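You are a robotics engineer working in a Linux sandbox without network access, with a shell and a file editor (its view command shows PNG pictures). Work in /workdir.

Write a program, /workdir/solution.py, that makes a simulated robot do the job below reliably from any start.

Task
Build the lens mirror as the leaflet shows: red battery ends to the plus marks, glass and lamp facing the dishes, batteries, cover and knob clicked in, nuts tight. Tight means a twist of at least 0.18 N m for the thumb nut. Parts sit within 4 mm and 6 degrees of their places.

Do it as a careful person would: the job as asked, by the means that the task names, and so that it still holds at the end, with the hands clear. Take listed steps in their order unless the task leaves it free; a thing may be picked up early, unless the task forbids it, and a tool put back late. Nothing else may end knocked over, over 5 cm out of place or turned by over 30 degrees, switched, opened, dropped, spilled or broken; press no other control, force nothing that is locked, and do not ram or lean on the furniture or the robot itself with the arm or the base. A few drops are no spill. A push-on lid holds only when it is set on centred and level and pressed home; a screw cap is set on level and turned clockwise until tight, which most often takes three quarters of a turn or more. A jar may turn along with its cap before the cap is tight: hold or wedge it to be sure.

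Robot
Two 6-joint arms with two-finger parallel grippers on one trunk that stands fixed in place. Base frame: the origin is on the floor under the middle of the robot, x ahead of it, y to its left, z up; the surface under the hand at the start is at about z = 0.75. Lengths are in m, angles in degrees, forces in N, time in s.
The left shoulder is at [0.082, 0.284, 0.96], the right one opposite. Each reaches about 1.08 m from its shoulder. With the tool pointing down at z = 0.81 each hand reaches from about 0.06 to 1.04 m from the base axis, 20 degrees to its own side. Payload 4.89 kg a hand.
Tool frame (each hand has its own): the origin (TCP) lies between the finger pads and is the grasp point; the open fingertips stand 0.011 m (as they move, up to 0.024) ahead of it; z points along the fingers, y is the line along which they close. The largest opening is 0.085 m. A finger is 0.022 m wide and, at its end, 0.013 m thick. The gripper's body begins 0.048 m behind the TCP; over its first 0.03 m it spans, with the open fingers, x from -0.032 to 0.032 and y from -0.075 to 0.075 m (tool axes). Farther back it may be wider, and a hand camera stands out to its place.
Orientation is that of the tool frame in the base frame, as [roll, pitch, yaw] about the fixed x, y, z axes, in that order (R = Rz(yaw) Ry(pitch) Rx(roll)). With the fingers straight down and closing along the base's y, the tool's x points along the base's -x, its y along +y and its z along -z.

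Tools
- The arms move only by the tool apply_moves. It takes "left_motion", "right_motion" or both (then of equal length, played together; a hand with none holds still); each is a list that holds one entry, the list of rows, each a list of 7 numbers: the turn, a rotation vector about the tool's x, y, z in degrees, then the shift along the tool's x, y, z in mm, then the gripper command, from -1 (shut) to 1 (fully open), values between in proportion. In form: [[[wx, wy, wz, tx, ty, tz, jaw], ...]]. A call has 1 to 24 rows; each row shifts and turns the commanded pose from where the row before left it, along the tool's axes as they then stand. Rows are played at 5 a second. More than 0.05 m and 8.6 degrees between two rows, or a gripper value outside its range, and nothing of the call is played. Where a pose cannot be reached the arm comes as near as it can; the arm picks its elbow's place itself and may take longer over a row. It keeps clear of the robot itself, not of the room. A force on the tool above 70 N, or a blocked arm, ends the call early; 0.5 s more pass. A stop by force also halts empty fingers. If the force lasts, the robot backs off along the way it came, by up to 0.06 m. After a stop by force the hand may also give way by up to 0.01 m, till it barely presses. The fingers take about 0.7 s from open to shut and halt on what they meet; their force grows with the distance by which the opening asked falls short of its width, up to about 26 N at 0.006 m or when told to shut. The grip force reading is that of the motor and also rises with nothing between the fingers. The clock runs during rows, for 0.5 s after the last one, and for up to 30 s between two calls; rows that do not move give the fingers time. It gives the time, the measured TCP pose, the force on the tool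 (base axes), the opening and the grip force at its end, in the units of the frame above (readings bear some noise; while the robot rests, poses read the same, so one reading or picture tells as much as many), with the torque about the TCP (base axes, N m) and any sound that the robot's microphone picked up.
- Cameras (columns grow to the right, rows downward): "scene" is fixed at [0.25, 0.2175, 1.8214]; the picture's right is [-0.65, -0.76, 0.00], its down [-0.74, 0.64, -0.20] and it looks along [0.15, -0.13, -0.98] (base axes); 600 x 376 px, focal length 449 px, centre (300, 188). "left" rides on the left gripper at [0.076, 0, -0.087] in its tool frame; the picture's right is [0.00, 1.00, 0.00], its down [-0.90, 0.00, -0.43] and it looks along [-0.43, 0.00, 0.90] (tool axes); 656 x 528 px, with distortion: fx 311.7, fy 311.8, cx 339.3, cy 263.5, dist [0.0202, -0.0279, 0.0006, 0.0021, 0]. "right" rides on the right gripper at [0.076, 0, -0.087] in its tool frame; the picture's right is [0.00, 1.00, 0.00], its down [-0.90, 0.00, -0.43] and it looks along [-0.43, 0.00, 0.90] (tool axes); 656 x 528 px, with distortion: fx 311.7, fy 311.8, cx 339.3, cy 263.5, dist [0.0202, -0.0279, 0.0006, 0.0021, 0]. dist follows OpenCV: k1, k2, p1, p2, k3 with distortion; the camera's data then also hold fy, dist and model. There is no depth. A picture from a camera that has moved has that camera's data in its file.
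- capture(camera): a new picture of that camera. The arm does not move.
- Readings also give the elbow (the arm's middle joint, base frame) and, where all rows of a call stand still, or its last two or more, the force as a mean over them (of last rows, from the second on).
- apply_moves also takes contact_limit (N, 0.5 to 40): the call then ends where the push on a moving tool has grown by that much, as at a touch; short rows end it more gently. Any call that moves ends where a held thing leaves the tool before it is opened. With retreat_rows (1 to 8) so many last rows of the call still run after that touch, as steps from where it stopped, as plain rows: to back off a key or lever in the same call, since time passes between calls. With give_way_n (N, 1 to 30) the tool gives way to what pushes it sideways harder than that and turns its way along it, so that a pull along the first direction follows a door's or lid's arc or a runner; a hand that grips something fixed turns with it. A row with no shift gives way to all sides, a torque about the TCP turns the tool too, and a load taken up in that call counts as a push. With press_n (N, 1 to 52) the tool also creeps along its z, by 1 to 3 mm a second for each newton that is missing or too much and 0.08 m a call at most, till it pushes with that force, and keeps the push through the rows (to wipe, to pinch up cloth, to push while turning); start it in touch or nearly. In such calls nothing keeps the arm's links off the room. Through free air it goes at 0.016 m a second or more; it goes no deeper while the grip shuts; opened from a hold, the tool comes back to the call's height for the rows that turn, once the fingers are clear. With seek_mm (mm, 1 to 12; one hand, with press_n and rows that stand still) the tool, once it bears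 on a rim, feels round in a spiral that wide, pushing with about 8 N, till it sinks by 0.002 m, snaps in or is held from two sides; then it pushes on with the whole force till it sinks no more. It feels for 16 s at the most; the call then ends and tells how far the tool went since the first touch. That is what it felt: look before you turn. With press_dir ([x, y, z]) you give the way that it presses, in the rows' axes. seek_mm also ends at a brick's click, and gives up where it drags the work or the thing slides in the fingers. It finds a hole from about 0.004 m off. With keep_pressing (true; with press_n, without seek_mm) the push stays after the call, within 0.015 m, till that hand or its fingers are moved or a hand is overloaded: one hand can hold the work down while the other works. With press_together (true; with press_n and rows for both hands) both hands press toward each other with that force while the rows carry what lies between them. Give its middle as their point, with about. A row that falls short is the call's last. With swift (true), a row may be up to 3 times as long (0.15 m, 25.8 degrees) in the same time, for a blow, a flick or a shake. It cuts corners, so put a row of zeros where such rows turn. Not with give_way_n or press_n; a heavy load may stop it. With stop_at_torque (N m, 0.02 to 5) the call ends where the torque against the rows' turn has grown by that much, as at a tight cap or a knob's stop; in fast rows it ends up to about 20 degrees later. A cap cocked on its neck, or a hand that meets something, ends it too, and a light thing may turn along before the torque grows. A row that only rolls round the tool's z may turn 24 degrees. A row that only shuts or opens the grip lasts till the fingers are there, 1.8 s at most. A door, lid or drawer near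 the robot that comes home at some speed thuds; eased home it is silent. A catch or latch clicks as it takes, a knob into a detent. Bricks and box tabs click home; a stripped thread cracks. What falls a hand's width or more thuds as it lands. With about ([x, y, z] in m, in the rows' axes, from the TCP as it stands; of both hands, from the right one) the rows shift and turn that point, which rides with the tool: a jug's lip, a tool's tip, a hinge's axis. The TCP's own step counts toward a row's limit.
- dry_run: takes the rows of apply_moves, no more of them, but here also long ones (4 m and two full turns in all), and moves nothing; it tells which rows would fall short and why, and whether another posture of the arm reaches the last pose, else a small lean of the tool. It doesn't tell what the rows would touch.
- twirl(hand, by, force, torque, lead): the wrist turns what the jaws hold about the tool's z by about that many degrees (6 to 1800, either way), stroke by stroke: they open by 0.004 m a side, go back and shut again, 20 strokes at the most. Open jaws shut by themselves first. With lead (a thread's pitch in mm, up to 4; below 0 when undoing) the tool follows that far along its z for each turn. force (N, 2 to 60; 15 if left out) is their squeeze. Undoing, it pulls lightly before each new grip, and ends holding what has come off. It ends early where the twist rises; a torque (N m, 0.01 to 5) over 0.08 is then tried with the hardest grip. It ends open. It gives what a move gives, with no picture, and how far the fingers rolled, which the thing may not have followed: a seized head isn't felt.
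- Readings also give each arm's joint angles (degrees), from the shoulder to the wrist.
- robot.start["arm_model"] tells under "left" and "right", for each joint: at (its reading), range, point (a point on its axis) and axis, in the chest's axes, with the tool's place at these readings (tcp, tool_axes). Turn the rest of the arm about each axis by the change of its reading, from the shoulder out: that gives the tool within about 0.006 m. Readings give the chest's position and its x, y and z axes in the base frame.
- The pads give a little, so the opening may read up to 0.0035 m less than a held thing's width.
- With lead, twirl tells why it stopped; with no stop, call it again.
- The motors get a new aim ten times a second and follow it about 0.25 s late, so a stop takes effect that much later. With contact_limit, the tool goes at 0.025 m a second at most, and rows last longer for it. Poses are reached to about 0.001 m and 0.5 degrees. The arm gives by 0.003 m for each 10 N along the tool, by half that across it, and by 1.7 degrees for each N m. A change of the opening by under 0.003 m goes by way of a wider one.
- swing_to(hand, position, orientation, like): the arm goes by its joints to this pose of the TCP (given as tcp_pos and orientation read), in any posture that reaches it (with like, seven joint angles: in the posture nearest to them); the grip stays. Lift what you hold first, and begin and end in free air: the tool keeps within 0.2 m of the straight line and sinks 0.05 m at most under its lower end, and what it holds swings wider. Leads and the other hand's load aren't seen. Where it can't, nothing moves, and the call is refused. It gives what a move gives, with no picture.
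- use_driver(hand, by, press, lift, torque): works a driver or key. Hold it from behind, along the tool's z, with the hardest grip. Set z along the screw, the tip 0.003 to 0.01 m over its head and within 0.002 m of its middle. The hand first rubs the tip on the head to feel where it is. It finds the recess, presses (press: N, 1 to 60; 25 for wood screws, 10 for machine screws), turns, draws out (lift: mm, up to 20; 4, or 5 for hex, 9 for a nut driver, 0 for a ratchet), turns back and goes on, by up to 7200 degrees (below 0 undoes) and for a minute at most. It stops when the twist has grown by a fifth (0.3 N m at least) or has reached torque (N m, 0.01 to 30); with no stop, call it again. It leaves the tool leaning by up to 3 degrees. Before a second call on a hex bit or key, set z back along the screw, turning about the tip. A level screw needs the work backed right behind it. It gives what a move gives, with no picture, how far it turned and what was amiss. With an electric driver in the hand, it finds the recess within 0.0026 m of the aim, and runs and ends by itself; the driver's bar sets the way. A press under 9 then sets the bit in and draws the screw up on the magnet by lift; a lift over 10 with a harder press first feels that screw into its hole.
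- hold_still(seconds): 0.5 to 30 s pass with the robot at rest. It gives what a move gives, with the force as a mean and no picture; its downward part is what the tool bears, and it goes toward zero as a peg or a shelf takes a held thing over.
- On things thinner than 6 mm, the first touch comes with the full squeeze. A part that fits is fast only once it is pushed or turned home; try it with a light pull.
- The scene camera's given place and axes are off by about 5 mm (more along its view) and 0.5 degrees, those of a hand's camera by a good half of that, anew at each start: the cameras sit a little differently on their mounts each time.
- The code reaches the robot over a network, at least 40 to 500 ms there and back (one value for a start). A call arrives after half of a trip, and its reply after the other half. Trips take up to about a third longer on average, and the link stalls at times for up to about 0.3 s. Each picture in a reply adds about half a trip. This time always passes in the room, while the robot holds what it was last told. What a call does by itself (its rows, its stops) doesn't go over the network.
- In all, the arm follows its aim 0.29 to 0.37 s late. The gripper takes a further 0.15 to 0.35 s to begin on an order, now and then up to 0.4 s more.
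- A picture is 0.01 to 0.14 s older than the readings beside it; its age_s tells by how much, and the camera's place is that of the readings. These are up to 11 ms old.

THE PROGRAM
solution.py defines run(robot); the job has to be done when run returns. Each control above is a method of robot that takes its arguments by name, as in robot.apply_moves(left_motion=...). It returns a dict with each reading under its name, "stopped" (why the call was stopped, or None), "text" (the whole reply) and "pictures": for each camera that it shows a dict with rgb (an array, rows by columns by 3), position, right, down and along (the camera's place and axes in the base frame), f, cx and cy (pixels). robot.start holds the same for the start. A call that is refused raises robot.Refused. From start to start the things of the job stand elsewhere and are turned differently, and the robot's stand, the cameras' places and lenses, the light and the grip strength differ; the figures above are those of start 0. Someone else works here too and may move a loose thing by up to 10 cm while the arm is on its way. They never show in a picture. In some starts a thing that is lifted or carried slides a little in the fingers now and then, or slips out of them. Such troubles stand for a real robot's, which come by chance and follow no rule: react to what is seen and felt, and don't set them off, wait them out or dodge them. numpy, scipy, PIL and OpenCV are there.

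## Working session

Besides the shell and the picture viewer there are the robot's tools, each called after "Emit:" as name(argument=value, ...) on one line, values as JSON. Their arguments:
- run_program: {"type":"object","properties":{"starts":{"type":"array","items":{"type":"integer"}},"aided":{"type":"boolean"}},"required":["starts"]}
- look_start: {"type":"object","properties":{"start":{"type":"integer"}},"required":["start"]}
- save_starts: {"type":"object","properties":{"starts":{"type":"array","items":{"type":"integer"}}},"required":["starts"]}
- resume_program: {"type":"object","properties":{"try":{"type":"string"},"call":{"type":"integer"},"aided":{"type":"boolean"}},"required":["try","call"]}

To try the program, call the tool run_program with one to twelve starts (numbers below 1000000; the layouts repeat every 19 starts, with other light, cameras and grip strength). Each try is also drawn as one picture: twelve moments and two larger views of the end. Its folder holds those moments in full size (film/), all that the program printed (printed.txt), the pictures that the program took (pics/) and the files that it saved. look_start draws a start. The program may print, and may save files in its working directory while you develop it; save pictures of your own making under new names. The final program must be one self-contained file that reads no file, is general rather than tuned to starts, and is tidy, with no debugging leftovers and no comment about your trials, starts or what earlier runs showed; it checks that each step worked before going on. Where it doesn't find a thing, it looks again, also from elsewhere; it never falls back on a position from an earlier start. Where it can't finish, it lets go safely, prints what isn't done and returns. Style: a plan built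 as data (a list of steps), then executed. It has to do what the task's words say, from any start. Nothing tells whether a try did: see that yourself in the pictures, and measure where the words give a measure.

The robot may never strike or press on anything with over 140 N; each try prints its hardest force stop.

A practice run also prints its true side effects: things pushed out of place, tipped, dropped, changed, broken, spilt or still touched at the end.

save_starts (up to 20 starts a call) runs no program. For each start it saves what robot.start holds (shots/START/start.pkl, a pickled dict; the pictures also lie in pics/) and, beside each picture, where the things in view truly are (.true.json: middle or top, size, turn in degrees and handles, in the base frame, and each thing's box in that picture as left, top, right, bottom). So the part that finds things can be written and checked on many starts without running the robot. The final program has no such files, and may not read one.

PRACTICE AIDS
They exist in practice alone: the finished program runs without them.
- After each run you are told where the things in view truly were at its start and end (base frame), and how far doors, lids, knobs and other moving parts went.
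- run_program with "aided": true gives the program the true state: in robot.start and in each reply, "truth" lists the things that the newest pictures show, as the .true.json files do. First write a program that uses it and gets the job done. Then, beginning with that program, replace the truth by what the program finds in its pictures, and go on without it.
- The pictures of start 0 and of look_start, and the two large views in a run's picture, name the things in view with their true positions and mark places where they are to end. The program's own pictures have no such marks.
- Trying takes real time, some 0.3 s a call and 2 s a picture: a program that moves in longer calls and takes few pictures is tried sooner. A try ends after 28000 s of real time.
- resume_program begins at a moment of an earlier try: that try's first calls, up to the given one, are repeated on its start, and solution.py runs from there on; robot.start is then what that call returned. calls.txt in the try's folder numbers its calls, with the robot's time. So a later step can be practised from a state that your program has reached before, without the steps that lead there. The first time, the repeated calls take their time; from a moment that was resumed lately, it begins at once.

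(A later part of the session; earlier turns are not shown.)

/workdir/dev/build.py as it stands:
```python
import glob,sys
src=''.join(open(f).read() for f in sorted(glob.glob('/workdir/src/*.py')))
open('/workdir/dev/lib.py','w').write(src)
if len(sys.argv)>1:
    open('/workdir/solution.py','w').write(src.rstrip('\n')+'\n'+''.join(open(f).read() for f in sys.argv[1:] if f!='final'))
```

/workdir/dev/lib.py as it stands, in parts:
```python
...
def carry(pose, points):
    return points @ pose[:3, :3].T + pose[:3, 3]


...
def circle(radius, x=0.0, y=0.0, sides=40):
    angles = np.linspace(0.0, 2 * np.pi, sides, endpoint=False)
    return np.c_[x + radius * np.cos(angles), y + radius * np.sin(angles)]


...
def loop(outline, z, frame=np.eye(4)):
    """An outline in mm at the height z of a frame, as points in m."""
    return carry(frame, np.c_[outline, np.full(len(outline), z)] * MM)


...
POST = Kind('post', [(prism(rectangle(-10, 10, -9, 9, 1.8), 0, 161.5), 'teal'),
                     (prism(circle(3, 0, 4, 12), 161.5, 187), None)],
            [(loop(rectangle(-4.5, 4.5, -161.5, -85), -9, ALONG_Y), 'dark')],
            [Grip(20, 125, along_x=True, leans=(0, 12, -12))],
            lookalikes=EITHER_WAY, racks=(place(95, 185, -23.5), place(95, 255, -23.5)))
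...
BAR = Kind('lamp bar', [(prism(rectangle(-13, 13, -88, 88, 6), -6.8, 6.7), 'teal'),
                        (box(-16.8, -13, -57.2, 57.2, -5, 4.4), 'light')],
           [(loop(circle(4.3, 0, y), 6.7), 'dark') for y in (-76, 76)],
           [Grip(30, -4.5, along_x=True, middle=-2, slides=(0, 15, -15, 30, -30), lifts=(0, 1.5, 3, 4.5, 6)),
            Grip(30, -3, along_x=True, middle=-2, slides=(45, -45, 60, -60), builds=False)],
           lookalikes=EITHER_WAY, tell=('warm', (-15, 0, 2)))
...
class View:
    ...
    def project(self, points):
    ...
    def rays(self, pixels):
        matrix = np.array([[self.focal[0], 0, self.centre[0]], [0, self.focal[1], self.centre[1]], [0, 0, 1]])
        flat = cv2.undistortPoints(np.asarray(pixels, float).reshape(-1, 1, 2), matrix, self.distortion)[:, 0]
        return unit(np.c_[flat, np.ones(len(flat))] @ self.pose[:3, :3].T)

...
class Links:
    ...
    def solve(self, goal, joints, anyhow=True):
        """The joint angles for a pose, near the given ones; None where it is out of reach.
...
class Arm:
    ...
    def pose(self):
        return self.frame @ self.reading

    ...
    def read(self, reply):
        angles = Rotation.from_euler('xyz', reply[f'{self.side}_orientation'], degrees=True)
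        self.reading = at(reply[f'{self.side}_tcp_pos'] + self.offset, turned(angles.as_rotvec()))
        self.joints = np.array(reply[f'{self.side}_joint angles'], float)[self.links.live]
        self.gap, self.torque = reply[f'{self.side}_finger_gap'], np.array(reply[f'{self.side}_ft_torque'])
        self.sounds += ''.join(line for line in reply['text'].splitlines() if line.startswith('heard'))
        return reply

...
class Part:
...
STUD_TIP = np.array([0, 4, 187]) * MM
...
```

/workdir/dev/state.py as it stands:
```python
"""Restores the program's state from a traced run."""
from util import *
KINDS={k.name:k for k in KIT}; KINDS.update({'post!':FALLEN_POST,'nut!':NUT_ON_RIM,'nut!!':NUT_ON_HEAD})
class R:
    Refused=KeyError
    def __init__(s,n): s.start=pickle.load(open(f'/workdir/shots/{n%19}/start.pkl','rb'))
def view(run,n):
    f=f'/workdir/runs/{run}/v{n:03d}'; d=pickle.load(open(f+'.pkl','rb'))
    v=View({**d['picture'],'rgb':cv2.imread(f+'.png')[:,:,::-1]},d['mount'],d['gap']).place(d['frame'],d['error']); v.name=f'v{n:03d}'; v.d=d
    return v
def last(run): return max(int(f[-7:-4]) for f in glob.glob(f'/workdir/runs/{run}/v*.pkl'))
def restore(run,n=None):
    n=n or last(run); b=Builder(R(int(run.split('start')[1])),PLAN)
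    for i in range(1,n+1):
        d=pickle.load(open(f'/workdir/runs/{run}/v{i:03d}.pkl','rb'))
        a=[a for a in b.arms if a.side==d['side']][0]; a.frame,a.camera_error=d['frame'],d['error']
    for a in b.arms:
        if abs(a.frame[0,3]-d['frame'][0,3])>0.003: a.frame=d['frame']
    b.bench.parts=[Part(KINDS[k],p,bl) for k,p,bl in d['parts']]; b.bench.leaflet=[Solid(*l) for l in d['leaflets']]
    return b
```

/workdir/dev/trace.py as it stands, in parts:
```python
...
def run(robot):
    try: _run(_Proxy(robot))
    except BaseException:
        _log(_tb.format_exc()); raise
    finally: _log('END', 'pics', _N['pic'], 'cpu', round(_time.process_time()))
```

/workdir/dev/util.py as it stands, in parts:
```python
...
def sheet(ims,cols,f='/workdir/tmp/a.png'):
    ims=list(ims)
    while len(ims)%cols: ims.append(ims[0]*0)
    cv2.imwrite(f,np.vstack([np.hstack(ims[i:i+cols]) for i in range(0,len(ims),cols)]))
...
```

```bash
cd /workdir; sed -n 736,785p runs/018_start33/trace.txt | cut -c1-260; echo; sed -n 758,826p runs/018_start36/trace.txt | cut -c1-260
```

```text
[599 1200]    . l apply 3  [3.6, 342.4, -5.4] [-179.9, -10.2, 118.2] f [-1.0, -0.3, -0.8] tz 0.0 gap 0.0376 
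[600 1202]    . l apply 3  [4.8, 343.0, -4.1] [-179.4, -10.5, 118.5] f [-0.4, -0.2, 0.3] tz -0.01 gap 0.0376 
[601 1204]    . l apply 1  [4.8, 343.0, -4.1] [-179.4, -10.5, 118.5] f [-0.1, 1.0, -0.2] tz -0.01 gap 0.0252 
[602 1206]    . l apply 7 {'contact_limit': 12} [4.9, 342.6, 25.7] [-179.4, -10.5, 118.5] f [0.7, -0.5, -0.3] tz 0.01 gap 0.0252 
[602 1206]  LIFTED nut
[604 1211]    . l apply 15  [114.8, -8.6, 43.4] [-179.9, -12.1, 45.0] f [-0.2, -0.5, -0.5] tz -0.01 top 13 gap 0.0252 
[606 1216]    . l apply 19  [-5.2, -76.9, 214.3] [179.9, -12.1, 45.6] f [-0.4, 0.5, 0.8] tz -0.03 top 185 gap 0.0252 
[607 1216]    pic v082 left drift 0.28
[607 1216]   FIT nut ['v082'] 1.5 [72] [38] 0.53 [-4.0,-76.0,191.8] [-0.0,-0.2,-74.5] moved [-0.9,-0.7,0.0] [-0.0,0.1,-0.0] 
[607 1216]   HELD 0.7 [71] [-5.5,-77.5,188.5] [1.1,0.4,-74.5] 0.1 
[607 1216]   HOLD slid 4.9 [-0.4,1.1,25.9] [180.0,-10.8,120.0] frame [522.7,-122.3,786.1] [-0.0,0.0,0.0]
[608 1219]    . l apply 4 {'contact_limit': 8} [-2.8, -75.2, 202.0] [-180.0, -10.9, 45.2] f [-0.2, -0.8, 0.4] tz -0.05 gap 0.0252 
[609 1220]    . l apply 3  [-2.9, -75.1, 202.9] [-180.0, -10.9, 45.2] f [0.6, 0.6, 0.6] tz -0.01 gap 0.0252 
[610 1220]    pic v083 left drift 0.54
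[610 1220]   FIT nut ['v083'] 1.5 [70] [50] 0.71 [-4.4,-76.0,177.1] [0.0,-0.1,-74.9] moved [-0.0,0.0,-0.0] [0.0,-0.0,-0.0] 
[610 1220]   HELD 0.71 [70] [-4.4,-76.0,177.1] [0.0,-0.1,-74.9] 0.0 
[610 1220]   HOLD slid 0.1 [-0.4,1.1,25.9] [179.9,-10.8,120.0] frame [522.7,-122.3,786.1] [-0.0,0.0,0.0]
[611 1223]    . l apply 3  [-2.8, -75.2, 204.1] [180.0, -10.4, 45.2] f [0.8, 1.0, -1.0] tz 0.03 gap 0.0252 
[612 1224]    . l apply 3  [-3.0, -75.3, 203.3] [-179.9, -10.4, 45.2] f [0.3, 0.2, -0.3] tz 0.0 gap 0.0252 
[613 1226]    . l apply 3  [-3.0, -75.4, 203.3] [-180.0, -10.9, 45.7] f [-0.5, 0.4, 0.2] tz 0.01 gap 0.0252 
[614 1227]    . l apply 3  [-3.1, -75.3, 203.4] [179.5, -10.9, 45.3] f [0.0, -0.2, 0.5] tz 0.0 gap 0.0252 
[615 1230]    . l apply 11 {'contact_limit': 2.5} [-3.3, -74.9, 195.4] [179.5, -10.9, 45.3] f [-0.7, 0.3, 0.9] tz 0.0 gap 0.0252 ['stopped in row 11 (left hand): TOUCH']
[616 1233]    . l apply 6 {'press_n': 5} [-3.1, -75.4, 195.2] [179.4, -10.9, 45.3] f [-0.4, 0.0, 3.0] tz -0.01 gap 0.0252 
[616 1233]   height 0.03
[616 1233]   height 0.03
[617 1235]    . l apply 1  [-3.2, -75.4, 195.4] [179.5, -10.9, 45.3] f [-0.2, 0.5, 0.9] tz 0.01 gap 0.0304 ['heard: thud']
[618 1237]    . l apply 6 {'contact_limit': 12} [-3.0, -75.5, 212.6] [179.5, -10.9, 45.3] f [-1.2, 0.2, 0.4] tz 0.04 gap 0.0304 
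[619 1239]    . l apply 1  [-3.0, -75.5, 212.6] [179.5, -10.9, 45.3] f [0.6, 0.3, -0.1] tz 0.01 gap 0.0371 
[621 1242]    . l apply 8  [-3.5, -76.1, 218.6] [-180.0, -0.1, 45.2] f [-0.2, 0.6, -0.7] tz -0.04 gap 0.0371 
[622 1242]    pic v084 left drift 0.09
[622 1242]   FIT nut ['v084'] 4 [83] [9] 0.11 [-3.7,-76.1,169.2] [0.0,-0.0,-0.0] moved [0.2,0.1,-0.0] [0.0,-0.0,-0.0] 
[623 1243]    . l apply 1  [-3.5, -76.1, 218.6] [-180.0, -0.1, 45.2] f [-0.8, 0.0, 0.2] tz 0.02 gap 0.0371 
[624 1246]    . l apply 11 {'contact_limit': 6} [-4.3, -75.8, 188.0] [-179.9, 0.4, 45.2] f [0.1, 0.0, 0.2] tz -0.02 gap 0.0371 
[625 1248]    . l apply 3  [-4.4, -76.0, 189.3] [-180.0, -0.1, 45.2] f [-0.3, 0.8, 0.4] tz 0.0 gap 0.0371 
[626 1250]    . l apply 3  [-3.8, -76.8, 189.1] [-180.0, -0.1, 45.2] f [0.7, -1.0, -0.9] tz 0.01 gap 0.0371 
[627 1251]    . l apply 3  [-3.8, -76.8, 189.2] [-180.0, -0.1, 45.2] f [0.4, -0.6, 0.0] tz 0.01 gap 0.0371 
[628 1253]    . l apply 3  [-4.2, -76.2, 189.1] [-180.0, -0.1, 45.2] f [0.3, -0.8, 0.1] tz 0.0 gap 0.0371 
[629 1256]    . l twirl 0 {'hand': 'left', 'by': 720, 'lead': 1.0, 'torque': 0.3} [-4.5, -76.0, 190.4] [-180.0, -0.1, 45.2] f [-0.2, 0.1, -0.6] tz 0.01 gap 0.0001 ['fingers rolled: 0.0', 'strokes: 0', 'stopped: the jaws are shut, and hold nothing']
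[629 1256] {'stopped': 'the jaws are shut, and hold nothing', 'clock': 1255.6, 'fingers rolled': 0.0, 'strokes': 0, 'pictures': {}}
[630 1257]    . l apply 1  [-3.8, -75.5, 190.0] [-180.0, -0.1, 45.2] f [-0.3, -0.7, -0.2] tz -0.04 gap 0.0382 
[631 1257]    pic v085 left drift 0.39
[631 1257]   FIT nut ['v085'] 4 [100] [7] 0.07 [-1.7,-74.2,169.2] [-0.0,0.0,-0.0] moved [2.2,2.1,-0.0] [-0.0,0.0,-0.0] 
[632 1259]    . l apply 1  [-3.7, -76.9, 190.1] [-180.0, -0.1, 45.2] f [-0.6, 0.7, -0.1] tz 0.0 gap 0.0382 
[633 1261]    . l apply 3  [-3.9, -75.8, 189.0] [-180.0, 0.4, 45.2] f [0.4, 0.0, -0.1] tz 0.06 gap 0.0382 
[634 1262]    . l apply 3  [-4.1, -76.0, 189.0] [-180.0, -0.1, 45.2] f [-0.6, -0.2, -0.2] tz -0.02 gap 0.0382 
[635 1264]    . l apply 3  [-4.1, -76.0, 189.1] [-180.0, -0.1, 45.2] f [0.4, -0.5, -0.1] tz 0.02 gap 0.0382 
[636 1265]    . l apply 1  [-4.1, -76.0, 189.0] [-180.0, -0.1, 45.2] f [0.5, -0.3, -0.6] tz 0.02 gap 0.0 
[637 1267]    . l apply 3  [-4.1, -76.0, 189.0] [-180.0, -0.1, 42.0] f [0.2, -1.3, 0.3] tz -0.03 gap 0.0 
[638 1268]    . l apply 3  [-4.1, -76.0, 189.0] [-180.0, -0.1, 39.3] f [-1.0, -0.2, 0.0] tz 0.01 gap 0.0 
[639 1270]    . l apply 3  [-4.8, -76.4, 189.2] [-180.0, 0.0, 36.2] f [0.7, 0.1, 0.3] tz 0.01 gap 0.0 

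[635 1195]   HOLD slid 0.8 [0.7,0.5,19.9] [-180.0,0.1,45.0] frame [523.2,-121.8,784.9] [-0.0,0.0,-0.0]
[636 1196]    . l apply 5 {'contact_limit': 8} [-2.8, 76.4, 197.2] [-180.0, 0.1, 29.7] f [-0.5, 0.0, -0.6] tz 0.01 gap 0.0256 
[637 1198]    . l apply 3  [-2.1, 77.4, 197.2] [-180.0, 0.1, 29.7] f [-0.3, 0.0, -1.1] tz 0.0 gap 0.0256 
[638 1199]    . l apply 3  [-1.8, 76.2, 197.1] [-180.0, 0.1, 29.7] f [-0.7, 0.7, 0.0] tz 0.02 gap 0.0256 
[639 1200]    . l apply 3  [-1.8, 76.2, 197.1] [180.0, 0.1, 29.2] f [-0.3, -0.4, 0.8] tz 0.02 gap 0.0256 
[640 1202]    . l apply 3  [-1.8, 76.2, 197.1] [180.0, 0.1, 29.7] f [-0.5, -0.1, 0.1] tz 0.05 gap 0.0256 
[641 1202]    pic v084 left drift 0.14
[641 1202]   FIT nut ['v084'] 1.5 [73] [52] 0.71 [-2.5,76.0,177.2] [0.0,-0.2,-15.3] moved [-0.0,0.0,-0.0] [0.0,-0.1,-0.0] 
[641 1202]   HELD 0.71 [73] [-2.5,76.0,177.2] [0.0,-0.2,-15.3] 0.1 
[641 1202]   HOLD slid 0.1 [0.7,0.5,19.9] [-180.0,0.2,45.0] frame [523.2,-121.8,784.9] [-0.0,0.0,-0.0]
[642 1203]    . l apply 3  [-3.0, 76.4, 197.2] [180.0, 0.1, 29.7] f [0.8, -0.2, -0.2] tz 0.01 gap 0.0253 
[643 1204]    . l apply 3  [-1.8, 76.5, 197.1] [180.0, 0.1, 29.7] f [-0.3, 0.4, 0.7] tz 0.03 gap 0.0253 
[644 1206]    . l apply 11 {'contact_limit': 2.5} [-2.7, 76.2, 193.6] [-179.9, 0.1, 29.7] f [-0.3, -0.3, 1.0] tz -0.01 gap 0.0253 ['stopped in row 8 (left hand): TOUCH']
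[645 1208]    . l apply 6 {'press_n': 5} [-1.5, 76.0, 193.3] [180.0, 0.1, 29.7] f [0.5, 0.2, 6.1] tz -0.02 gap 0.0253 
[645 1208]   height 4.2
[646 1225]    . l apply 6 {'press_n': 5, 'seek_mm': 3} [-1.5, 73.1, 193.6] [179.7, 0.2, 28.9] f [0.5, 1.6, 6.0] tz -0.03 gap 0.0253 ['the left tool went since the first touch: [-0.0001, -0.0026, 0.0]']
[646 1225]   height 4.5
[646 1225]   height 4.5
[647 1226]    . l apply 3 {'contact_limit': 12} [-2.4, 73.3, 196.4] [179.7, 0.2, 29.4] f [0.6, 0.2, 0.1] tz 0.0 gap 0.0253 
[648 1228]    . l apply 3  [-1.7, 76.7, 197.2] [-179.6, 0.4, 29.9] f [0.7, 0.3, 0.0] tz 0.01 gap 0.0253 
[649 1229]    . l apply 3  [-1.6, 76.9, 196.1] [-179.6, 0.4, 29.9] f [0.0, 0.8, 0.6] tz -0.01 gap 0.0253 
[650 1230]    . l apply 3  [-2.6, 76.6, 197.2] [-179.8, 0.0, 29.4] f [0.2, 0.3, 0.2] tz -0.03 gap 0.0253 
[651 1232]    . l apply 3  [-2.6, 75.6, 197.3] [179.7, 0.2, 29.4] f [-0.6, -1.0, -0.5] tz 0.02 gap 0.0253 
[652 1232]    pic v085 left drift 0.36
[652 1232]   FIT nut ['v085'] 1.5 [72] [52] 0.72 [-3.2,75.5,177.2] [-0.3,-0.5,-15.7] moved [-0.0,0.0,0.0] [0.0,-0.1,-0.0] 
[652 1232]   HELD 0.72 [72] [-3.2,75.5,177.2] [-0.3,-0.5,-15.7] 0.1 
[652 1232]   HOLD slid 0.1 [0.8,0.5,19.9] [-179.9,0.3,45.0] frame [523.2,-121.8,784.9] [-0.0,0.0,-0.0]
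[653 1233]    . l apply 3  [-1.6, 76.8, 196.1] [-180.0, 0.7, 29.9] f [-0.3, 0.7, 0.0] tz 0.01 gap 0.0253 
[654 1234]    . l apply 3  [-1.5, 76.5, 197.1] [-179.8, 0.0, 29.9] f [0.2, 0.4, -0.5] tz 0.0 gap 0.0253 
[655 1236]    . l apply 3  [-2.8, 75.6, 197.2] [-179.8, 0.0, 29.9] f [0.4, -0.1, -0.9] tz 0.01 gap 0.0253 
[656 1237]    . l apply 3  [-1.8, 76.6, 196.9] [180.0, 0.7, 29.4] f [0.9, 0.4, 0.3] tz 0.01 gap 0.0253 
[657 1239]    . l apply 11 {'contact_limit': 2.5} [-1.8, 76.2, 193.6] [180.0, 0.7, 29.4] f [0.2, 0.1, 2.0] tz 0.0 gap 0.0253 ['stopped in row 9 (left hand): TOUCH']
[658 1241]    . l apply 6 {'press_n': 5} [-2.3, 76.1, 193.5] [179.9, 0.6, 29.4] f [0.1, 1.7, 4.7] tz -0.01 gap 0.0253 
[658 1241]   height 4.42
[659 1258]    . l apply 6 {'press_n': 5, 'seek_mm': 3} [0.8, 76.0, 192.9] [179.8, 0.5, 28.7] f [0.4, 0.6, 7.4] tz -0.01 gap 0.0253 ['the left tool went since the first touch: [0.0028, -0.0001, -0.0001]']
[659 1258]   height 3.81
[659 1258]   height 3.81
[660 1259]    . l apply 3 {'contact_limit': 12} [0.6, 76.1, 197.2] [179.8, 0.5, 29.2] f [-0.3, -0.1, 0.0] tz 0.02 gap 0.0253 
[661 1261]    . l apply 3  [-2.8, 75.7, 197.6] [-179.8, 0.3, 29.7] f [1.1, -0.5, -0.2] tz -0.02 gap 0.0253 
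[662 1262]    . l apply 3  [-1.7, 76.0, 196.4] [-179.8, 0.3, 29.7] f [1.0, -0.8, 0.9] tz 0.0 gap 0.0253 
[663 1263]    . l apply 3  [-1.6, 77.1, 196.3] [-179.8, 0.3, 29.7] f [-0.5, 0.4, 0.0] tz -0.01 gap 0.0253 
[664 1264]    . l apply 3  [-3.0, 76.1, 197.0] [-179.8, 0.3, 29.7] f [0.3, -0.7, 0.1] tz -0.01 gap 0.0253 
[665 1264]    pic v086 left drift 0.17
[665 1264]   FIT nut ['v086'] 1.5 [72] [51] 0.71 [-3.7,75.7,177.2] [0.1,-0.2,-15.3] moved [-0.0,-0.0,0.0] [0.0,-0.1,0.0] 
[665 1264]   HELD 0.71 [72] [-3.7,75.7,177.2] [0.1,-0.2,-15.3] 0.1 
[665 1264]   HOLD slid 0.0 [0.8,0.5,19.9] [-179.9,0.4,45.0] frame [523.2,-121.8,784.9] [-0.0,0.0,-0.0]
[666 1266]    . l apply 3  [-1.9, 76.3, 197.2] [179.8, 0.5, 29.7] f [0.8, -0.9, -0.6] tz -0.02 gap 0.0253 
[667 1267]    . l apply 3  [-2.0, 77.1, 197.3] [-179.8, 0.3, 29.7] f [-0.8, 0.5, -1.2] tz 0.0 gap 0.0253 
[668 1268]    . l apply 3  [-2.0, 77.1, 197.3] [-179.8, 0.3, 29.7] f [-0.7, -0.5, -0.9] tz -0.02 gap 0.0253 
[669 1270]    . l apply 3  [-1.8, 76.4, 197.2] [179.8, 0.5, 29.7] f [1.2, 0.6, 0.3] tz 0.02 gap 0.0253 
[670 1272]    . l apply 11 {'contact_limit': 2.5} [-2.6, 76.3, 193.5] [179.8, 0.5, 29.7] f [-0.3, -0.4, 0.7] tz 0.02 gap 0.0253 ['stopped in row 9 (left hand): TOUCH']
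[671 1274]    . l apply 6 {'press_n': 5} [-2.3, 76.2, 193.3] [179.7, 0.5, 29.7] f [0.2, 0.5, 4.6] tz -0.02 gap 0.0253 
[671 1274]   height 4.23
[672 1291]    . l apply 6 {'press_n': 5, 'seek_mm': 3} [1.1, 76.2, 193.2] [179.8, 0.5, 28.8] f [-0.7, 1.1, 5.4] tz 0.0 gap 0.0253 ['the left tool went since the first touch: [0.0032, -0.0002, 0.0]']
[672 1291]   height 4.13
[672 1291]   height 4.13
[673 1292]    . l apply 3 {'contact_limit': 12} [-0.1, 76.9, 196.8] [179.8, 0.5, 29.4] f [-0.5, 0.1, 0.2] tz 0.0 gap 0.0253 
[674 1293]    . l apply 3  [-1.4, 76.4, 197.4] [-179.7, 0.3, 29.9] f [0.5, 0.6, -0.4] tz 0.0 gap 0.0253 
[675 1294]    . l apply 3  [-1.4, 76.4, 197.4] [-179.7, 0.3, 29.9] f [0.5, -0.3, 0.1] tz 0.04 gap 0.0253 
[676 1296]    . l apply 3  [-1.4, 76.5, 197.4] [179.8, 0.5, 29.4] f [-0.1, -0.2, 0.0] tz -0.02 gap 0.0253 
[677 1297]    . l apply 3  [-2.3, 75.2, 196.4] [-179.7, 0.3, 29.9] f [-0.3, 1.5, 0.0] tz -0.04 gap 0.0253 
[678 1297]    pic v087 left drift 0.29
[678 1297]   FIT nut ['v087'] 1.5 [72] [49] 0.68 [-3.2,75.2,176.5] [0.1,-0.2,-15.1] moved [-0.0,0.0,0.0] [-0.0,-0.0,0.0] 
[678 1297]   HELD 0.68 [72] [-3.2,75.2,176.5] [0.1,-0.2,-15.1] 0.1 
[678 1297]   HOLD slid 0.0 [0.9,0.5,19.9] [-179.9,0.4,45.0] frame [523.2,-121.8,784.9] [-0.0,0.0,-0.0]
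[679 1298]    . l apply 3  [-1.5, 76.3, 197.5] [179.8, 0.5, 29.4] f [-0.6, 0.4, -0.3] tz -0.02 gap 0.0253 
[680 1300]    . l apply 3  [-2.6, 76.4, 197.3] [-179.7, 0.3, 29.4] f [0.7, 0.3, 0.0] tz -0.02 gap 0.0253 
[681 1301]    . l apply 3  [-2.6, 76.5, 197.3] [179.8, 0.5, 29.9] f [0.2, 0.8, 0.1] tz 0.0 gap 0.0253 
[682 1302]    . l apply 3  [-2.8, 76.5, 196.2] [-179.7, 0.3, 29.9] f [0.6, 0.2, -0.2] tz 0.01 gap 0.0253 
```

```bash
cd /workdir; cat dev/t_held.py; cat dev/audit.py; ls runs/018_start36 | head -30
```

```text
from state import *
import re
def test(run,n,verbose=True):
    v=view(run,n); d=v.d
    if not d['held']: return
    b=Builder(R(0),PLAN)
    b.bench.parts=[Part(KINDS[k],p,bl) for k,p,bl in d['parts']]; b.bench.leaflet=[Solid(*l) for l in d['leaflets']]
    part=b.bench.parts[d['held'][0]]; part.pose=v.tool@inverse(d['held'][1])
    t=time.time(); f=b.fit_held(part,v)
    print(run,n,part.kind.name,round(f.share,2),f.seen,'moved',show(at((f.pose-part.pose)[:3,3],f.pose@inverse(part.pose))),round(time.time()-t,1),flush=True)
    return draw(part.kind,f.pose,v,b.bench.blockers(part)+FOOT_SOLIDS,out=400)
if __name__=='__main__':
    sheet([test(sys.argv[1],int(n)) for n in sys.argv[2:]],4)
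import sys,re,glob,pickle,cv2,numpy as np
from lib import *
runs=sorted(glob.glob(f'/workdir/runs/{sys.argv[1]}_start*'),key=lambda r:int(r.split('start')[1]))
tiles=[]
for r in runs:
    t=open(r+'/trace.txt').read()
    steps=re.split(r'STEP ',t)[1:]
    snaps={}
    for s in steps:
        n=s.split('\n')[0]; snaps[n]=snaps.get(n,0)+s.count('snap')
    print(r[-11:], 'wrung',re.findall(r'WRUNG ([\d.]+)',t), 'snaps',[v for k,v in snaps.items() if 'batt' in k or 'knob' in k], 'other snaps',sum(v for k,v in snaps.items() if not('batt' in k or 'knob' in k)), 'heard',sorted(set(re.findall(r"heard: ([a-z ,]+)",t))), t.strip().split('\n')[-1])
    D=[(f,pickle.load(open(f,'rb'))) for f in sorted(glob.glob(r+'/v*.pkl'))]
    def top(step,pts,size):
        f,d=[(f,d) for f,d in D if d['step']==step][-1]
        pic=dict(d['picture'],rgb=cv2.imread(f[:-3]+'png')[:,:,::-1]); v=View(pic,d['mount'],d['gap']).place(d['frame'],d['error'])
        x0,x1,y0,y1,z=pts
        g=np.stack(np.meshgrid(np.linspace(x1,x0,size[0]),np.linspace(y1,y0,size[1]),[z],indexing='ij'),-1)[:,:,0]*MM
        return cv2.remap(v.pixels,v.project(g).astype(np.float32),None,cv2.INTER_CUBIC)[:,:,::-1]
    a=top('right battery',(-75,75,-95,95,-5),(200,253)); b=top('green dish',(-75,75,-95,95,4),(200,253))
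    tile=np.ascontiguousarray(np.hstack([a,b])); cv2.putText(tile,r.split('start')[1],(3,16),0,0.6,(0,0,255),2); tiles.append(tile)
while len(tiles)%3: tiles.append(tiles[0]*0)
cv2.imwrite('/workdir/tmp/audit.png',np.vstack([np.hstack(tiles[i:i+3]) for i in range(0,len(tiles),3)]))
calls.txt
film
film.png
pics
printed.txt
solution.py
trace.txt
v001.pkl
v001.png
v002.pkl
v002.png
v003.pkl
v003.png
v004.pkl
v004.png
v005.pkl
v005.png
v006.pkl
v006.png
v007.pkl
v007.png
v008.pkl
v008.png
v009.pkl
v009.png
v010.pkl
v010.png
v011.pkl
v011.png
v012.pkl
```

```bash
cd /workdir/dev; cat > t_stud.py <<'EOF'
from state import *
def crop(run,n,side,out=440,h=42):
    v=view(run,n); d=v.d
    parts=[Part(KINDS[k],p,bl) for k,p,bl in d['parts']]
    post=[p for p in parts if p.kind is POST and p.pose[1,3]*side>0][0]
    tip=carry(post.pose,STUD_TIP); c=v.project(tip)
    h=h*0.13/np.linalg.norm(tip-v.eye)*1.3
    k=out/(2*h); M=np.array([[k,0,out/2-k*c[0]],[0,k,out/2-k*c[1]]])
    im=cv2.warpAffine(v.pixels,M,(out,out),flags=cv2.INTER_CUBIC)[:,:,::-1].copy()
    im=np.clip(255*(im/255.)**0.7,0,255).astype(np.uint8)
    def pts(P,col):
        for a in v.project(P): cv2.circle(im,tuple(np.round(M@np.r_[a,1]).astype(int)),1,col,-1)
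    pts(carry(post.pose,loop(circle(3,0,4,16),187)),(0,0,255))
    pts(carry(post.pose,loop(circle(3,0,4,16),176)),(255,0,255))
    for p in parts:
        if p.kind is BAR and p.built: pts(carry(p.pose,loop(circle(4.3,0,76*side,20),6.7)),(0,255,255))
    cv2.putText(im,f'{run[-2:]} {v.name} {d["side"]} {np.round(tip*1e3,1)}',(2,12),0,0.45,(0,255,255),1)
    return im
if __name__=='__main__':
    sheet([crop(sys.argv[1],int(n),int(sys.argv[2])) for n in sys.argv[3:]],3)
EOF
python build.py trace.py >/dev/null; sed -n 610,640p ../runs/018_start36/trace.txt | grep -E "pic|FIT|STEP"| cut -c1-220; sed -n 724,760p ../runs/018_start36/trace.txt | grep -E "pic|FIT|STEP"| cut -c1-220;  sed -n 855,980p ../runs/018_start36/trace.txt | grep -E "pic|FIT|STEP|height"| cut -c1-220; python t_stud.py 018_start36 1 73 74 80 81 83 84
```

```text
[517 867]    pic v069 left drift 0.17
[517 867]   FIT lamp bar ['v069'] 1.5 [166] [148] 0.89 [-3.9,0.3,177.0] [0.1,-0.3,0.1] moved [-0.0,0.0,0.0] [-0.0,-0.0,-0.0] 
[531 889]    pic v070 left drift 0.38
[534 894]    pic v071 left drift 0.37
[534 894]   FIT lamp bar ['v070', 'v071'] 2 [197, 222] [173, 171] 0.82 [-3.8,-0.4,149.4] [0.2,-1.4,0.1] moved [0.1,-0.2,-0.4] [0.0,-1.4,0.1] 
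[534 894]   FIT post ['v070', 'v071'] 0.3 [0, 41] [0, 29] 0.71 [-3.9,-72.2,-20.5] [-0.0,-0.4,179.9] moved [0.0,0.0,-0.0] [-0.2,0.3,0.0] 
[534 894]   FIT post ['v070', 'v071'] 0.3 [18, 41] [18, 31] 0.83 [-4.0,71.9,-20.9] [-0.3,0.4,-0.1] moved [0.0,-0.0,-0.0] [-0.1,0.3,-0.2] 
[534 894] STEP right nut
[613 1160]    pic v080 left drift 0.31
[616 1165]    pic v081 left drift 0.33
[616 1165]   FIT nut ['v080', 'v081'] 2 [45, 45] [36, 34] 0.78 [-4.0,-76.4,163.0] [0.4,-0.0,0.0] moved [-0.3,-0.3,-0.2] [0.4,-0.0,0.0] 
[616 1165]   FIT post ['v080', 'v081'] 0.3 [33, 41] [29, 34] 0.85 [-4.0,-72.2,-20.5] [-0.2,-0.0,179.6] moved [-0.0,-0.0,-0.0] [0.1,-0.4,-0.2] 
[616 1165]   FIT post ['v080', 'v081'] 0.3 [35, 34] [35, 34] 1.0 [-4.0,71.9,-20.9] [-0.0,0.3,-0.2] moved [-0.0,0.0,0.0] [0.2,-0.1,-0.1] 
[616 1165] STEP left nut
[620 1172]    pic v082 left drift 0.19
[620 1172]   FIT nut ['v082'] 2 [77] [72] 0.94 [23.5,221.3,-20.9] [-0.3,-1.4,-0.3] moved [-0.7,0.5,0.1] [0.8,-0.4,0.1] 
[635 1195]    pic v083 left drift 0.15
[635 1195]   FIT nut ['v083'] 1.5 [73] [62] 0.85 [-3.5,74.7,192.1] [-0.1,-0.2,-15.3] moved [-0.7,-0.3,0.0] [0.0,-0.1,-0.0] 
[705 1336] STEP left nut
[712 1351]    pic v092 right drift 0.19
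[712 1351]   FIT nut ['v092'] 2 [76] [70] 0.92 [-78.1,-180.1,-20.8] [-0.6,0.1,-44.9] moved [0.7,-0.5,0.3] [-0.4,0.7,0.0] 
[729 1382]    pic v093 right drift 0.2
[729 1382]   FIT nut ['v093'] 1.5 [77] [56] 0.73 [-0.9,77.0,191.8] [-0.1,0.3,-15.3] moved [0.4,1.1,0.2] [0.2,-0.1,-0.0] 
[735 1389]    pic v094 right drift 0.17
[735 1389]   FIT nut ['v094'] 1.5 [78] [59] 0.76 [-2.2,75.3,177.2] [-0.1,0.2,-15.7] moved [0.1,-0.0,-0.0] [-0.0,-0.0,0.0] 
[741 1398]   height 5.03
[742 1415]   height 2.44
[742 1415]   height 2.44
[745 1418]    pic v095 right drift 0.19
[745 1418]   FIT nut ['v095'] 1.5 [78] [67] 0.86 [-2.9,76.4,176.8] [-0.4,0.1,-15.3] moved [0.0,0.2,0.0] [-0.1,0.0,0.0] 
[750 1426]   height 0.06
[752 1429]   height 0.07
[752 1429]   height 0.07
[758 1436]    pic v096 right drift 0.34
[758 1436]   FIT nut ['v096'] 4 [83] [67] 0.81 [-3.2,75.6,169.3] [-0.1,0.1,-0.0] moved [-1.1,-0.9,-0.0] [-0.1,0.1,-0.0] 
[766 1488]    pic v097 right drift 0.21
[766 1488]   FIT nut ['v097'] 4 [98] [66] 0.67 [-4.1,75.3,167.3] [0.2,-0.1,-0.0] moved [-0.9,-0.3,0.0] [0.2,-0.1,-0.0] 
[773 1546]    pic v098 right drift 0.38
[773 1546]   FIT nut ['v098'] 4 [99] [67] 0.68 [-4.4,75.4,165.3] [0.1,-0.1,-0.0] moved [-0.3,0.1,0.0] [0.1,-0.1,-0.0] 
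[780 1604]    pic v099 right drift 0.26
[780 1604]   FIT nut ['v099'] 4 [99] [63] 0.64 [-3.8,76.0,163.3] [0.0,-0.0,-0.0] moved [0.7,0.5,0.0] [0.0,-0.0,-0.0] 
[788 1636]    pic v100 right drift 0.08
[788 1636]   FIT nut ['v100'] 4 [99] [77] 0.78 [-3.6,76.3,163.3] [-0.1,0.0,-0.0] moved [0.1,0.3,0.0] [-0.1,0.0,-0.0] 
[803 1655]    pic v101 right drift 0.58
[806 1660]    pic v102 right drift 0.12
[806 1660]   FIT nut ['v101', 'v102'] 2 [45, 45] [38, 37] 0.83 [-3.2,75.7,162.9] [-0.2,0.2,0.0] moved [0.4,-0.6,-0.3] [-0.2,0.2,0.0] 
[806 1660]   FIT post ['v101', 'v102'] 0.3 [34, 35] [34, 32] 0.96 [-4.0,-72.3,-20.5] [-0.3,-0.1,180.0] moved [0.0,-0.1,-0.0] [0.2,0.1,0.3] 
[806 1660]   FIT post ['v101', 'v102'] 0.3 [30, 35] [28, 31] 0.91 [-3.9,71.9,-20.9] [0.2,0.3,-0.6] moved [0.1,-0.0,-0.0] [0.3,-0.0,-0.4] 
[806 1660] STEP review
[809 1663]    pic v103 right drift 0.23
```

View /workdir/tmp/a.png

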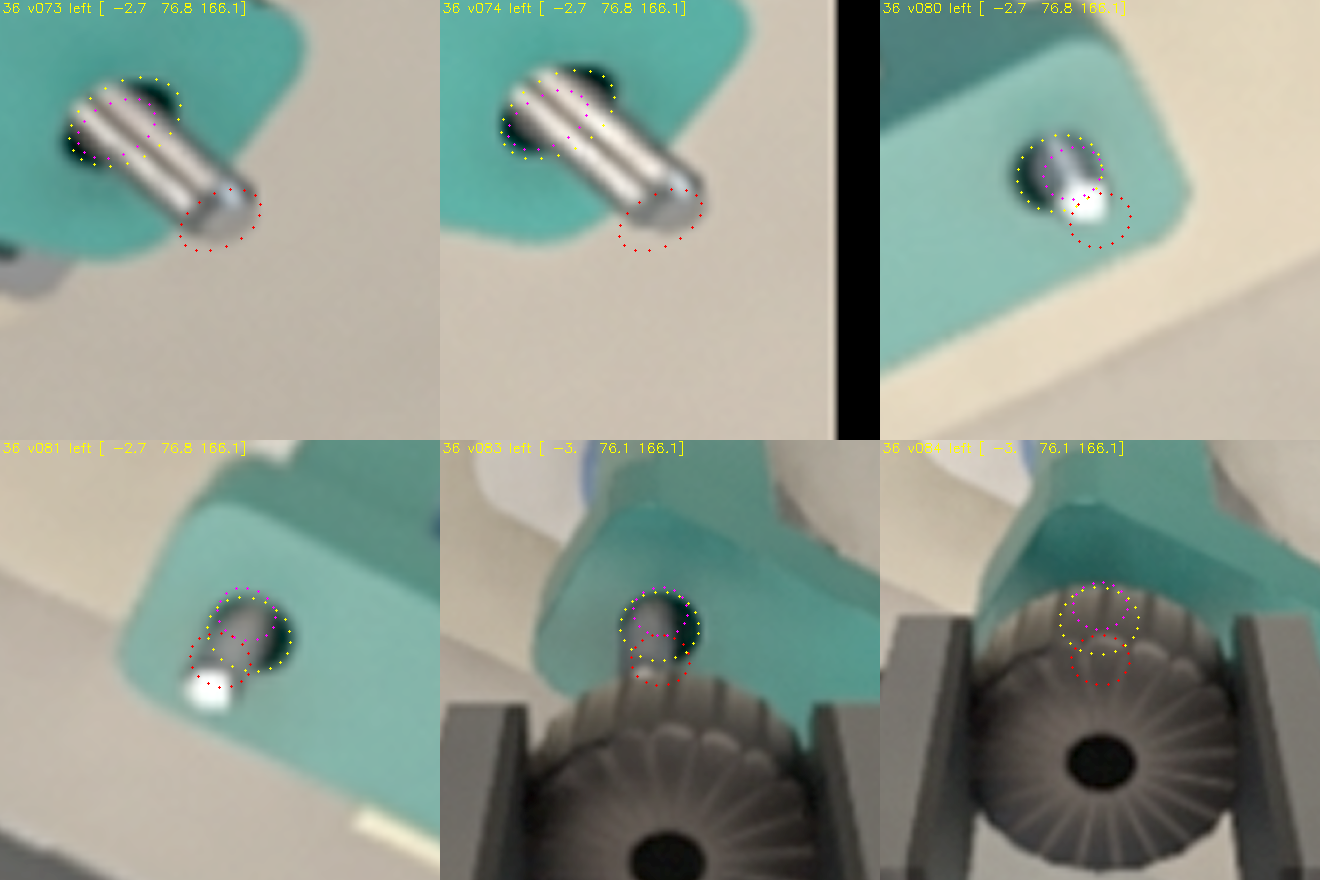

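```bash
cd /workdir/dev; cat > t_nutlog.py <<'EOF'
import re,glob,sys
for r in sorted(glob.glob('/workdir/runs/01[678]_start*')):
    try: t=open(r+'/trace.txt').read()
    except: continue
    for s in re.split(r'STEP ',t)[1:]:
        name=s.split('\n')[0]
        if 'nut' not in name or 'LIFTED' not in s: continue
        ev=[]; L=s.split('\n')
        for i,l in enumerate(L):
            if 'press_n' in l:
                h=re.search(r'height (-?[\d.]+)',L[i+1]); ev.append(('S' if 'seek' in l else 'p')+(h.group(1)[:4] if h else ''))
            if 'HOLD' in l and not ev: ev0=re.search(r'slid (\S+) (\S+)',l).groups()
        side=re.search(r'GRASP (\w+)',s).group(1)
        held=re.findall(r'HELD (\S+)',s)
        print(r[-11:],name[:5],side[0],ev0[1],held[:2],' '.join(ev), 'TROUBLE' if 'TROUBLE' in s else '')
EOF
python t_nutlog.py; python t_held.py 018_start33 82 83
```

```text
018_start33 82 nut 0.7 [71] moved [-2.3 -2.1 -3.3] [ 0.9 -0.8 -0. ] 0.1
018_start33 83 nut 0.71 [70] moved [-0.  0. -0.] [ 0. -0. -0.] 0.0Traceback (most recent call last):
  File "/workdir/dev/t_nutlog.py", line 12, in <module>
    if 'HOLD' in l and not ev: ev0=re.search(r'slid (\S+) (\S+)',l).groups()
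                                   ^^^^^^^^^^^^^^^^^^^^^^^^^^^^^^^^^^^^^^^
AttributeError: 'NoneType' object has no attribute 'groups'
```

View /workdir/tmp/a.png

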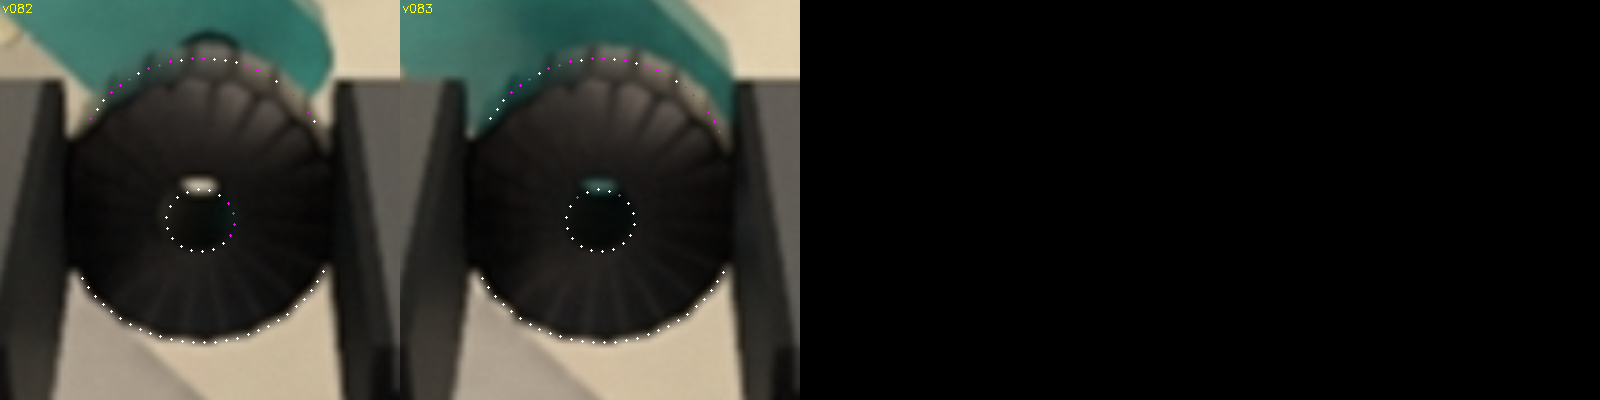

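```bash
cd /workdir/dev; sed -i "s/ev0=re.search(r'slid (\\\\S+) (\\\\S+)',l).groups()/ev0=(0,re.search(r'(\\\\[[-\\\\d.,]+\\\\]) \\\\[',l[12:]).group(1))/" t_nutlog.py; python t_nutlog.py
```

```text
016_start10 pract l [0.1,-0.1,20.2] []  
016_start12 pract l [-0.4,0.6,20.4] []  TROUBLE
/016_start2 pract r [0.1,-0.2,20.0] []  TROUBLE
/016_start6 pract l [-0.3,1.4,21.6] []  
017_start19 right l [0.3,0.3,20.8] [] p0.1 
017_start19 left  l [-0.4,0.0,19.2] [] p-0.6 
017_start20 right l [-0.4,-0.1,20.8] [] p-0.0 
017_start20 left  r [2.4,-3.9,22.5] [] p0.01 
017_start21 right r [0.3,-0.3,20.0] [] p-0.5 
017_start21 left  l [-2.5,1.2,22.0] [] p1.16 
017_start22 right r [0.2,0.1,19.9] [] p0.17 
017_start22 left  l [0.2,0.1,22.8] [] p-0.9 
017_start23 right l [-0.9,0.1,20.5] [] p-0.1 
017_start23 left  r [-0.6,-0.5,20.1] [] p0.16 
017_start24 right l [-0.8,-0.7,22.1] [] p-0.0 
017_start24 left  l [-0.2,0.1,19.9] [] p0.47 
017_start25 right l [0.3,0.0,20.0] [] p-0.2 
017_start25 left  l [-0.3,-0.0,20.1] [] p-0.0 
017_start26 right l [-0.5,-0.3,19.3] [] p0.23 
017_start26 left  l [-0.7,-2.5,21.4] [] p-0.0 
017_start27 right l [0.0,0.1,20.3] [] p0.13 
017_start27 left  l [0.0,-0.0,19.9] [] p-0.1 
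017_start28 right r [-0.2,-0.4,19.9] [] p0.04 
017_start28 left  r [2.8,0.2,22.3] [] p-0.0 
017_start29 right l [-0.8,0.0,20.3] [] p0.02 
017_start29 left  l [-0.5,0.0,19.8] [] p0.9 
017_start30 right l [-1.2,-2.1,21.5] [] p-0.1 
017_start30 left  l [3.3,-0.1,22.5] [] p5.01 S5.1 p0.25 
018_start31 right l [0.8,0.6,20.5] ['0.96', '0.75'] p4.46 S4.66 p4.58 S4.48 p4.6 S4.69 TROUBLE
018_start31 right r [0.1,0.1,19.5] ['0.89', '0.7'] p-1.9 
018_start31 left  l [2.0,-0.1,27.8] ['0.69', '0.74'] p-4.5 
018_start32 right r [-0.2,0.2,20.4] ['0.9', '0.73'] p0.36 
018_start32 left  l [-0.7,0.0,20.1] ['0.96', '0.78'] p-0.1 
018_start33 right l [-0.4,1.1,25.9] ['0.7', '0.71'] p0.03 TROUBLE
018_start34 right l [-2.4,0.9,21.8] ['0.93', '0.85'] p0.19 
018_start34 left  l [3.2,0.1,21.4] ['0.63', '0.59'] p0.63 
018_start35 right r [0.8,1.6,22.1] ['0.79', '0.72'] p-0.0 
018_start35 left  l [0.2,0.2,21.0] ['0.89', '0.71'] p-0.0 
018_start36 right l [-1.1,-0.2,20.8] ['0.95', '0.81'] p-0.1 
018_start36 left  l [0.7,0.5,19.9] ['0.85', '0.71'] p4.2 S4.5 p4.42 S3.81 p4.23 S4.13 TROUBLE
018_start36 left  r [-0.3,-0.8,18.6] ['0.96', '0.76'] p5.03 S2.44 p0.07 
018_start37 right l [0.8,0.9,20.2] ['0.99', '0.8'] p-0.1 
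018_start37 left  l [0.4,-0.5,25.1] ['0.7', '0.82'] p-2.8 
018_start38 right l [0.1,0.2,20.1] ['0.9', '0.69'] p0.51 
018_start38 left  l [-0.3,-0.0,19.9] ['0.93', '0.78'] p-0.1 
018_start39 right l [-1.5,0.5,20.9] ['0.99', '0.84'] p0.01 
018_start39 left  l [4.1,-3.8,22.5] ['0.93', '0.93'] p-0.0 
018_start40 right r [-0.5,-0.3,20.8] ['0.93', '0.8'] p-0.1 
018_start40 left  l [-3.2,1.9,22.0] ['0.81', '0.73'] p0.59 
018_start41 right r [-0.0,0.1,19.9] ['0.96', '0.75'] p-0.1 
018_start41 left  l [3.1,-0.0,22.5] ['0.74', '0.66'] p0.29 
018_start42 right r [0.3,-0.0,20.1] ['0.85', '0.75'] p0.08 
018_start42 left  l [1.1,1.2,20.1] ['0.85', '0.78'] p-2.3 
```

```bash
cd /workdir/dev; cat > t_tri.py <<'EOF'
from state import *
def ray(run,n,side,px,out=440,h=42):
    v=view(run,n); d=v.d
    parts=[Part(KINDS[k],p,bl) for k,p,bl in d['parts']]
    post=[p for p in parts if p.kind is POST and p.pose[1,3]*side>0][0]
    tip=carry(post.pose,STUD_TIP); c=v.project(tip)
    h=h*0.13/np.linalg.norm(tip-v.eye)*1.3
    k=out/(2*h)
    return v.eye, v.rays(c+(np.array(px)-220)/k)[0]
def tri(rays):
    A=sum(np.eye(3)-np.outer(d,d) for e,d in rays); b=sum((np.eye(3)-np.outer(d,d))@e for e,d in rays)
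    p=np.linalg.solve(A,b); return np.round(p*1e3,1),[round(np.linalg.norm(np.cross(p-e,d))*1e3,2) for e,d in rays]
R=[ray('018_start36',n,1,p) for n,p in ((73,(228,212)),(74,(234,206)),(80,(204,204)),(81,(208,250)))]
print(tri(R),tri(R[2:]))
for e,d in R: print(np.round(e*1e3), np.round((e+d*(0.166-e[2])/d[2])*1e3,1))
EOF
python t_tri.py; grep -nE "pic|FIT post|STEP" ../runs/018_start31/trace.txt | sed -n '/lamp bar/,$p' | cut -c1-200 | head -70
```

```text
(array([ -4.9,  76. , 167. ]), [np.float64(0.96), np.float64(0.41), np.float64(0.64), np.float64(0.91)]) (array([ -5.8,  76.3, 167.2]), [np.float64(0.18), np.float64(0.18)])
[-75. -96. 299.] [ -3.5  77.  166. ]
[-76. -96. 285.] [ -4.1  77.1 166. ]
[-132.   72.  389.] [ -5.1  76.2 166. ]
[125.  73. 388.] [ -6.5  76.5 166. ]
602:[505 949] STEP lamp bar
608:[510 961]    pic v072 right drift 0.24
624:[526 992]    pic v073 right drift 0.37
633:[532 1000]    pic v074 right drift 0.41
652:[546 1024]    pic v075 right drift 0.29
654:[549 1029]    pic v076 right drift 0.17
656:[549 1029]   FIT post ['v075', 'v076'] 0.3 [19, 42] [19, 32] 0.84 [-3.8,-72.7,-20.3] [0.5,-0.4,-180.0] moved [-0.0,0.0,-0.0] [-0.3,0.3,0.2] 
657:[549 1029]   FIT post ['v075', 'v076'] 0.3 [0, 45] [0, 29] 0.64 [-4.3,71.4,-20.4] [-0.4,0.6,0.2] moved [0.0,0.0,-0.0] [-0.0,0.2,0.0] 
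658:[549 1029] STEP right nut
665:[556 1048]    pic v077 left drift 0.56
668:[556 1048] STEP right nut
671:[560 1052]    pic v078 left drift 0.22
673:[563 1058]    pic v079 left drift 0.43
675:[566 1062]    pic v080 left drift 0.51
684:[570 1076]    pic v081 left drift 0.64
700:[586 1105]    pic v082 left drift 0.44
706:[589 1109]    pic v083 left drift 0.42
722:[599 1140]    pic v084 left drift 0.23
740:[611 1173]    pic v085 left drift 0.35
757:[622 1206]    pic v086 left drift 0.21
767:[629 1218]    pic v087 left drift 0.45
776:[635 1226]    pic v088 left drift 0.17
789:[646 1244]    pic v089 left drift 0.42
791:[649 1250]    pic v090 left drift 0.46
793:[649 1250] STEP right nut
800:[656 1269]    pic v091 right drift 0.2
816:[672 1295]    pic v092 right drift 0.52
825:[678 1303]    pic v093 right drift 0.3
842:[690 1322]    pic v094 right drift 0.2
851:[697 1377] {'stopped': None, 'clock': 1377.1, 'fingers rolled': 720.0, 'strokes': 5, 'pictures': {}}
852:[698 1377]    pic v095 right drift 0.42
860:[705 1437]    pic v096 right drift 0.32
868:[712 1497]    pic v097 right drift 0.45
877:[720 1528]    pic v098 right drift 0.12
892:[734 1548]    pic v099 right drift 0.19
895:[738 1556]    pic v100 right drift 0.25
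897:[738 1556]   FIT post ['v099', 'v100'] 0.3 [43, 37] [32, 33] 0.81 [-3.8,-72.6,-20.2] [0.2,0.0,179.9] moved [-0.0,0.1,0.0] [0.3,-0.5,-0.1] 
898:[738 1556]   FIT post ['v099', 'v100'] 0.3 [44, 34] [30, 34] 0.82 [-4.3,71.5,-20.4] [-0.4,0.4,0.4] moved [-0.0,0.1,-0.0] [0.0,-0.2,0.2] 
899:[738 1556] STEP left nut
905:[744 1579]    pic v101 left drift 0.29
919:[758 1604]    pic v102 left drift 0.26
928:[764 1612]    pic v103 left drift 0.3
946:[777 1634]    pic v104 left drift 0.09
955:[785 1688]    pic v105 left drift 0.35
961:[790 1746]    pic v106 left drift 0.42
970:[798 1819]    pic v107 left drift 0.33
991:[818 1849]    pic v108 left drift 0.45
993:[821 1854]    pic v109 left drift 0.1
995:[821 1854]   FIT post ['v108', 'v109'] 0.3 [19, 36] [7, 29] 0.65 [-3.8,-72.6,-20.4] [2.5,1.1,180.0] moved [0.0,0.1,-0.1] [-2.3,-1.1,0.1] 
996:[821 1854]   FIT post ['v108', 'v109'] 0.3 [22, 36] [20, 35] 0.95 [-4.3,71.5,-20.5] [-0.4,1.5,-0.0] moved [0.0,0.0,-0.0] [-0.1,1.1,-0.4] 
997:[821 1854] STEP review
999:[824 1857]    pic v110 left drift 0.27
1001:[827 1862]    pic v111 left drift 0.28
1006:[827 1862]   FIT post ['v110', 'v111'] 0.3 [31, 18] [22, 7] 0.59 [-3.8,-72.5,-20.4] [2.9,1.3,179.9] moved [0.0,0.0,-0.0] [-0.4,-0.2,-0.1] 
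1007:[827 1862]   FIT post ['v110', 'v111'] 0.3 [32, 23] [31, 21] 0.95 [-4.3,71.6,-20.5] [-0.5,1.8,-0.3] moved [0.0,0.0,-0.0] [-0.1,0.3,-0.3] 
1014:[831 1869] END pics 111 cpu 174
```

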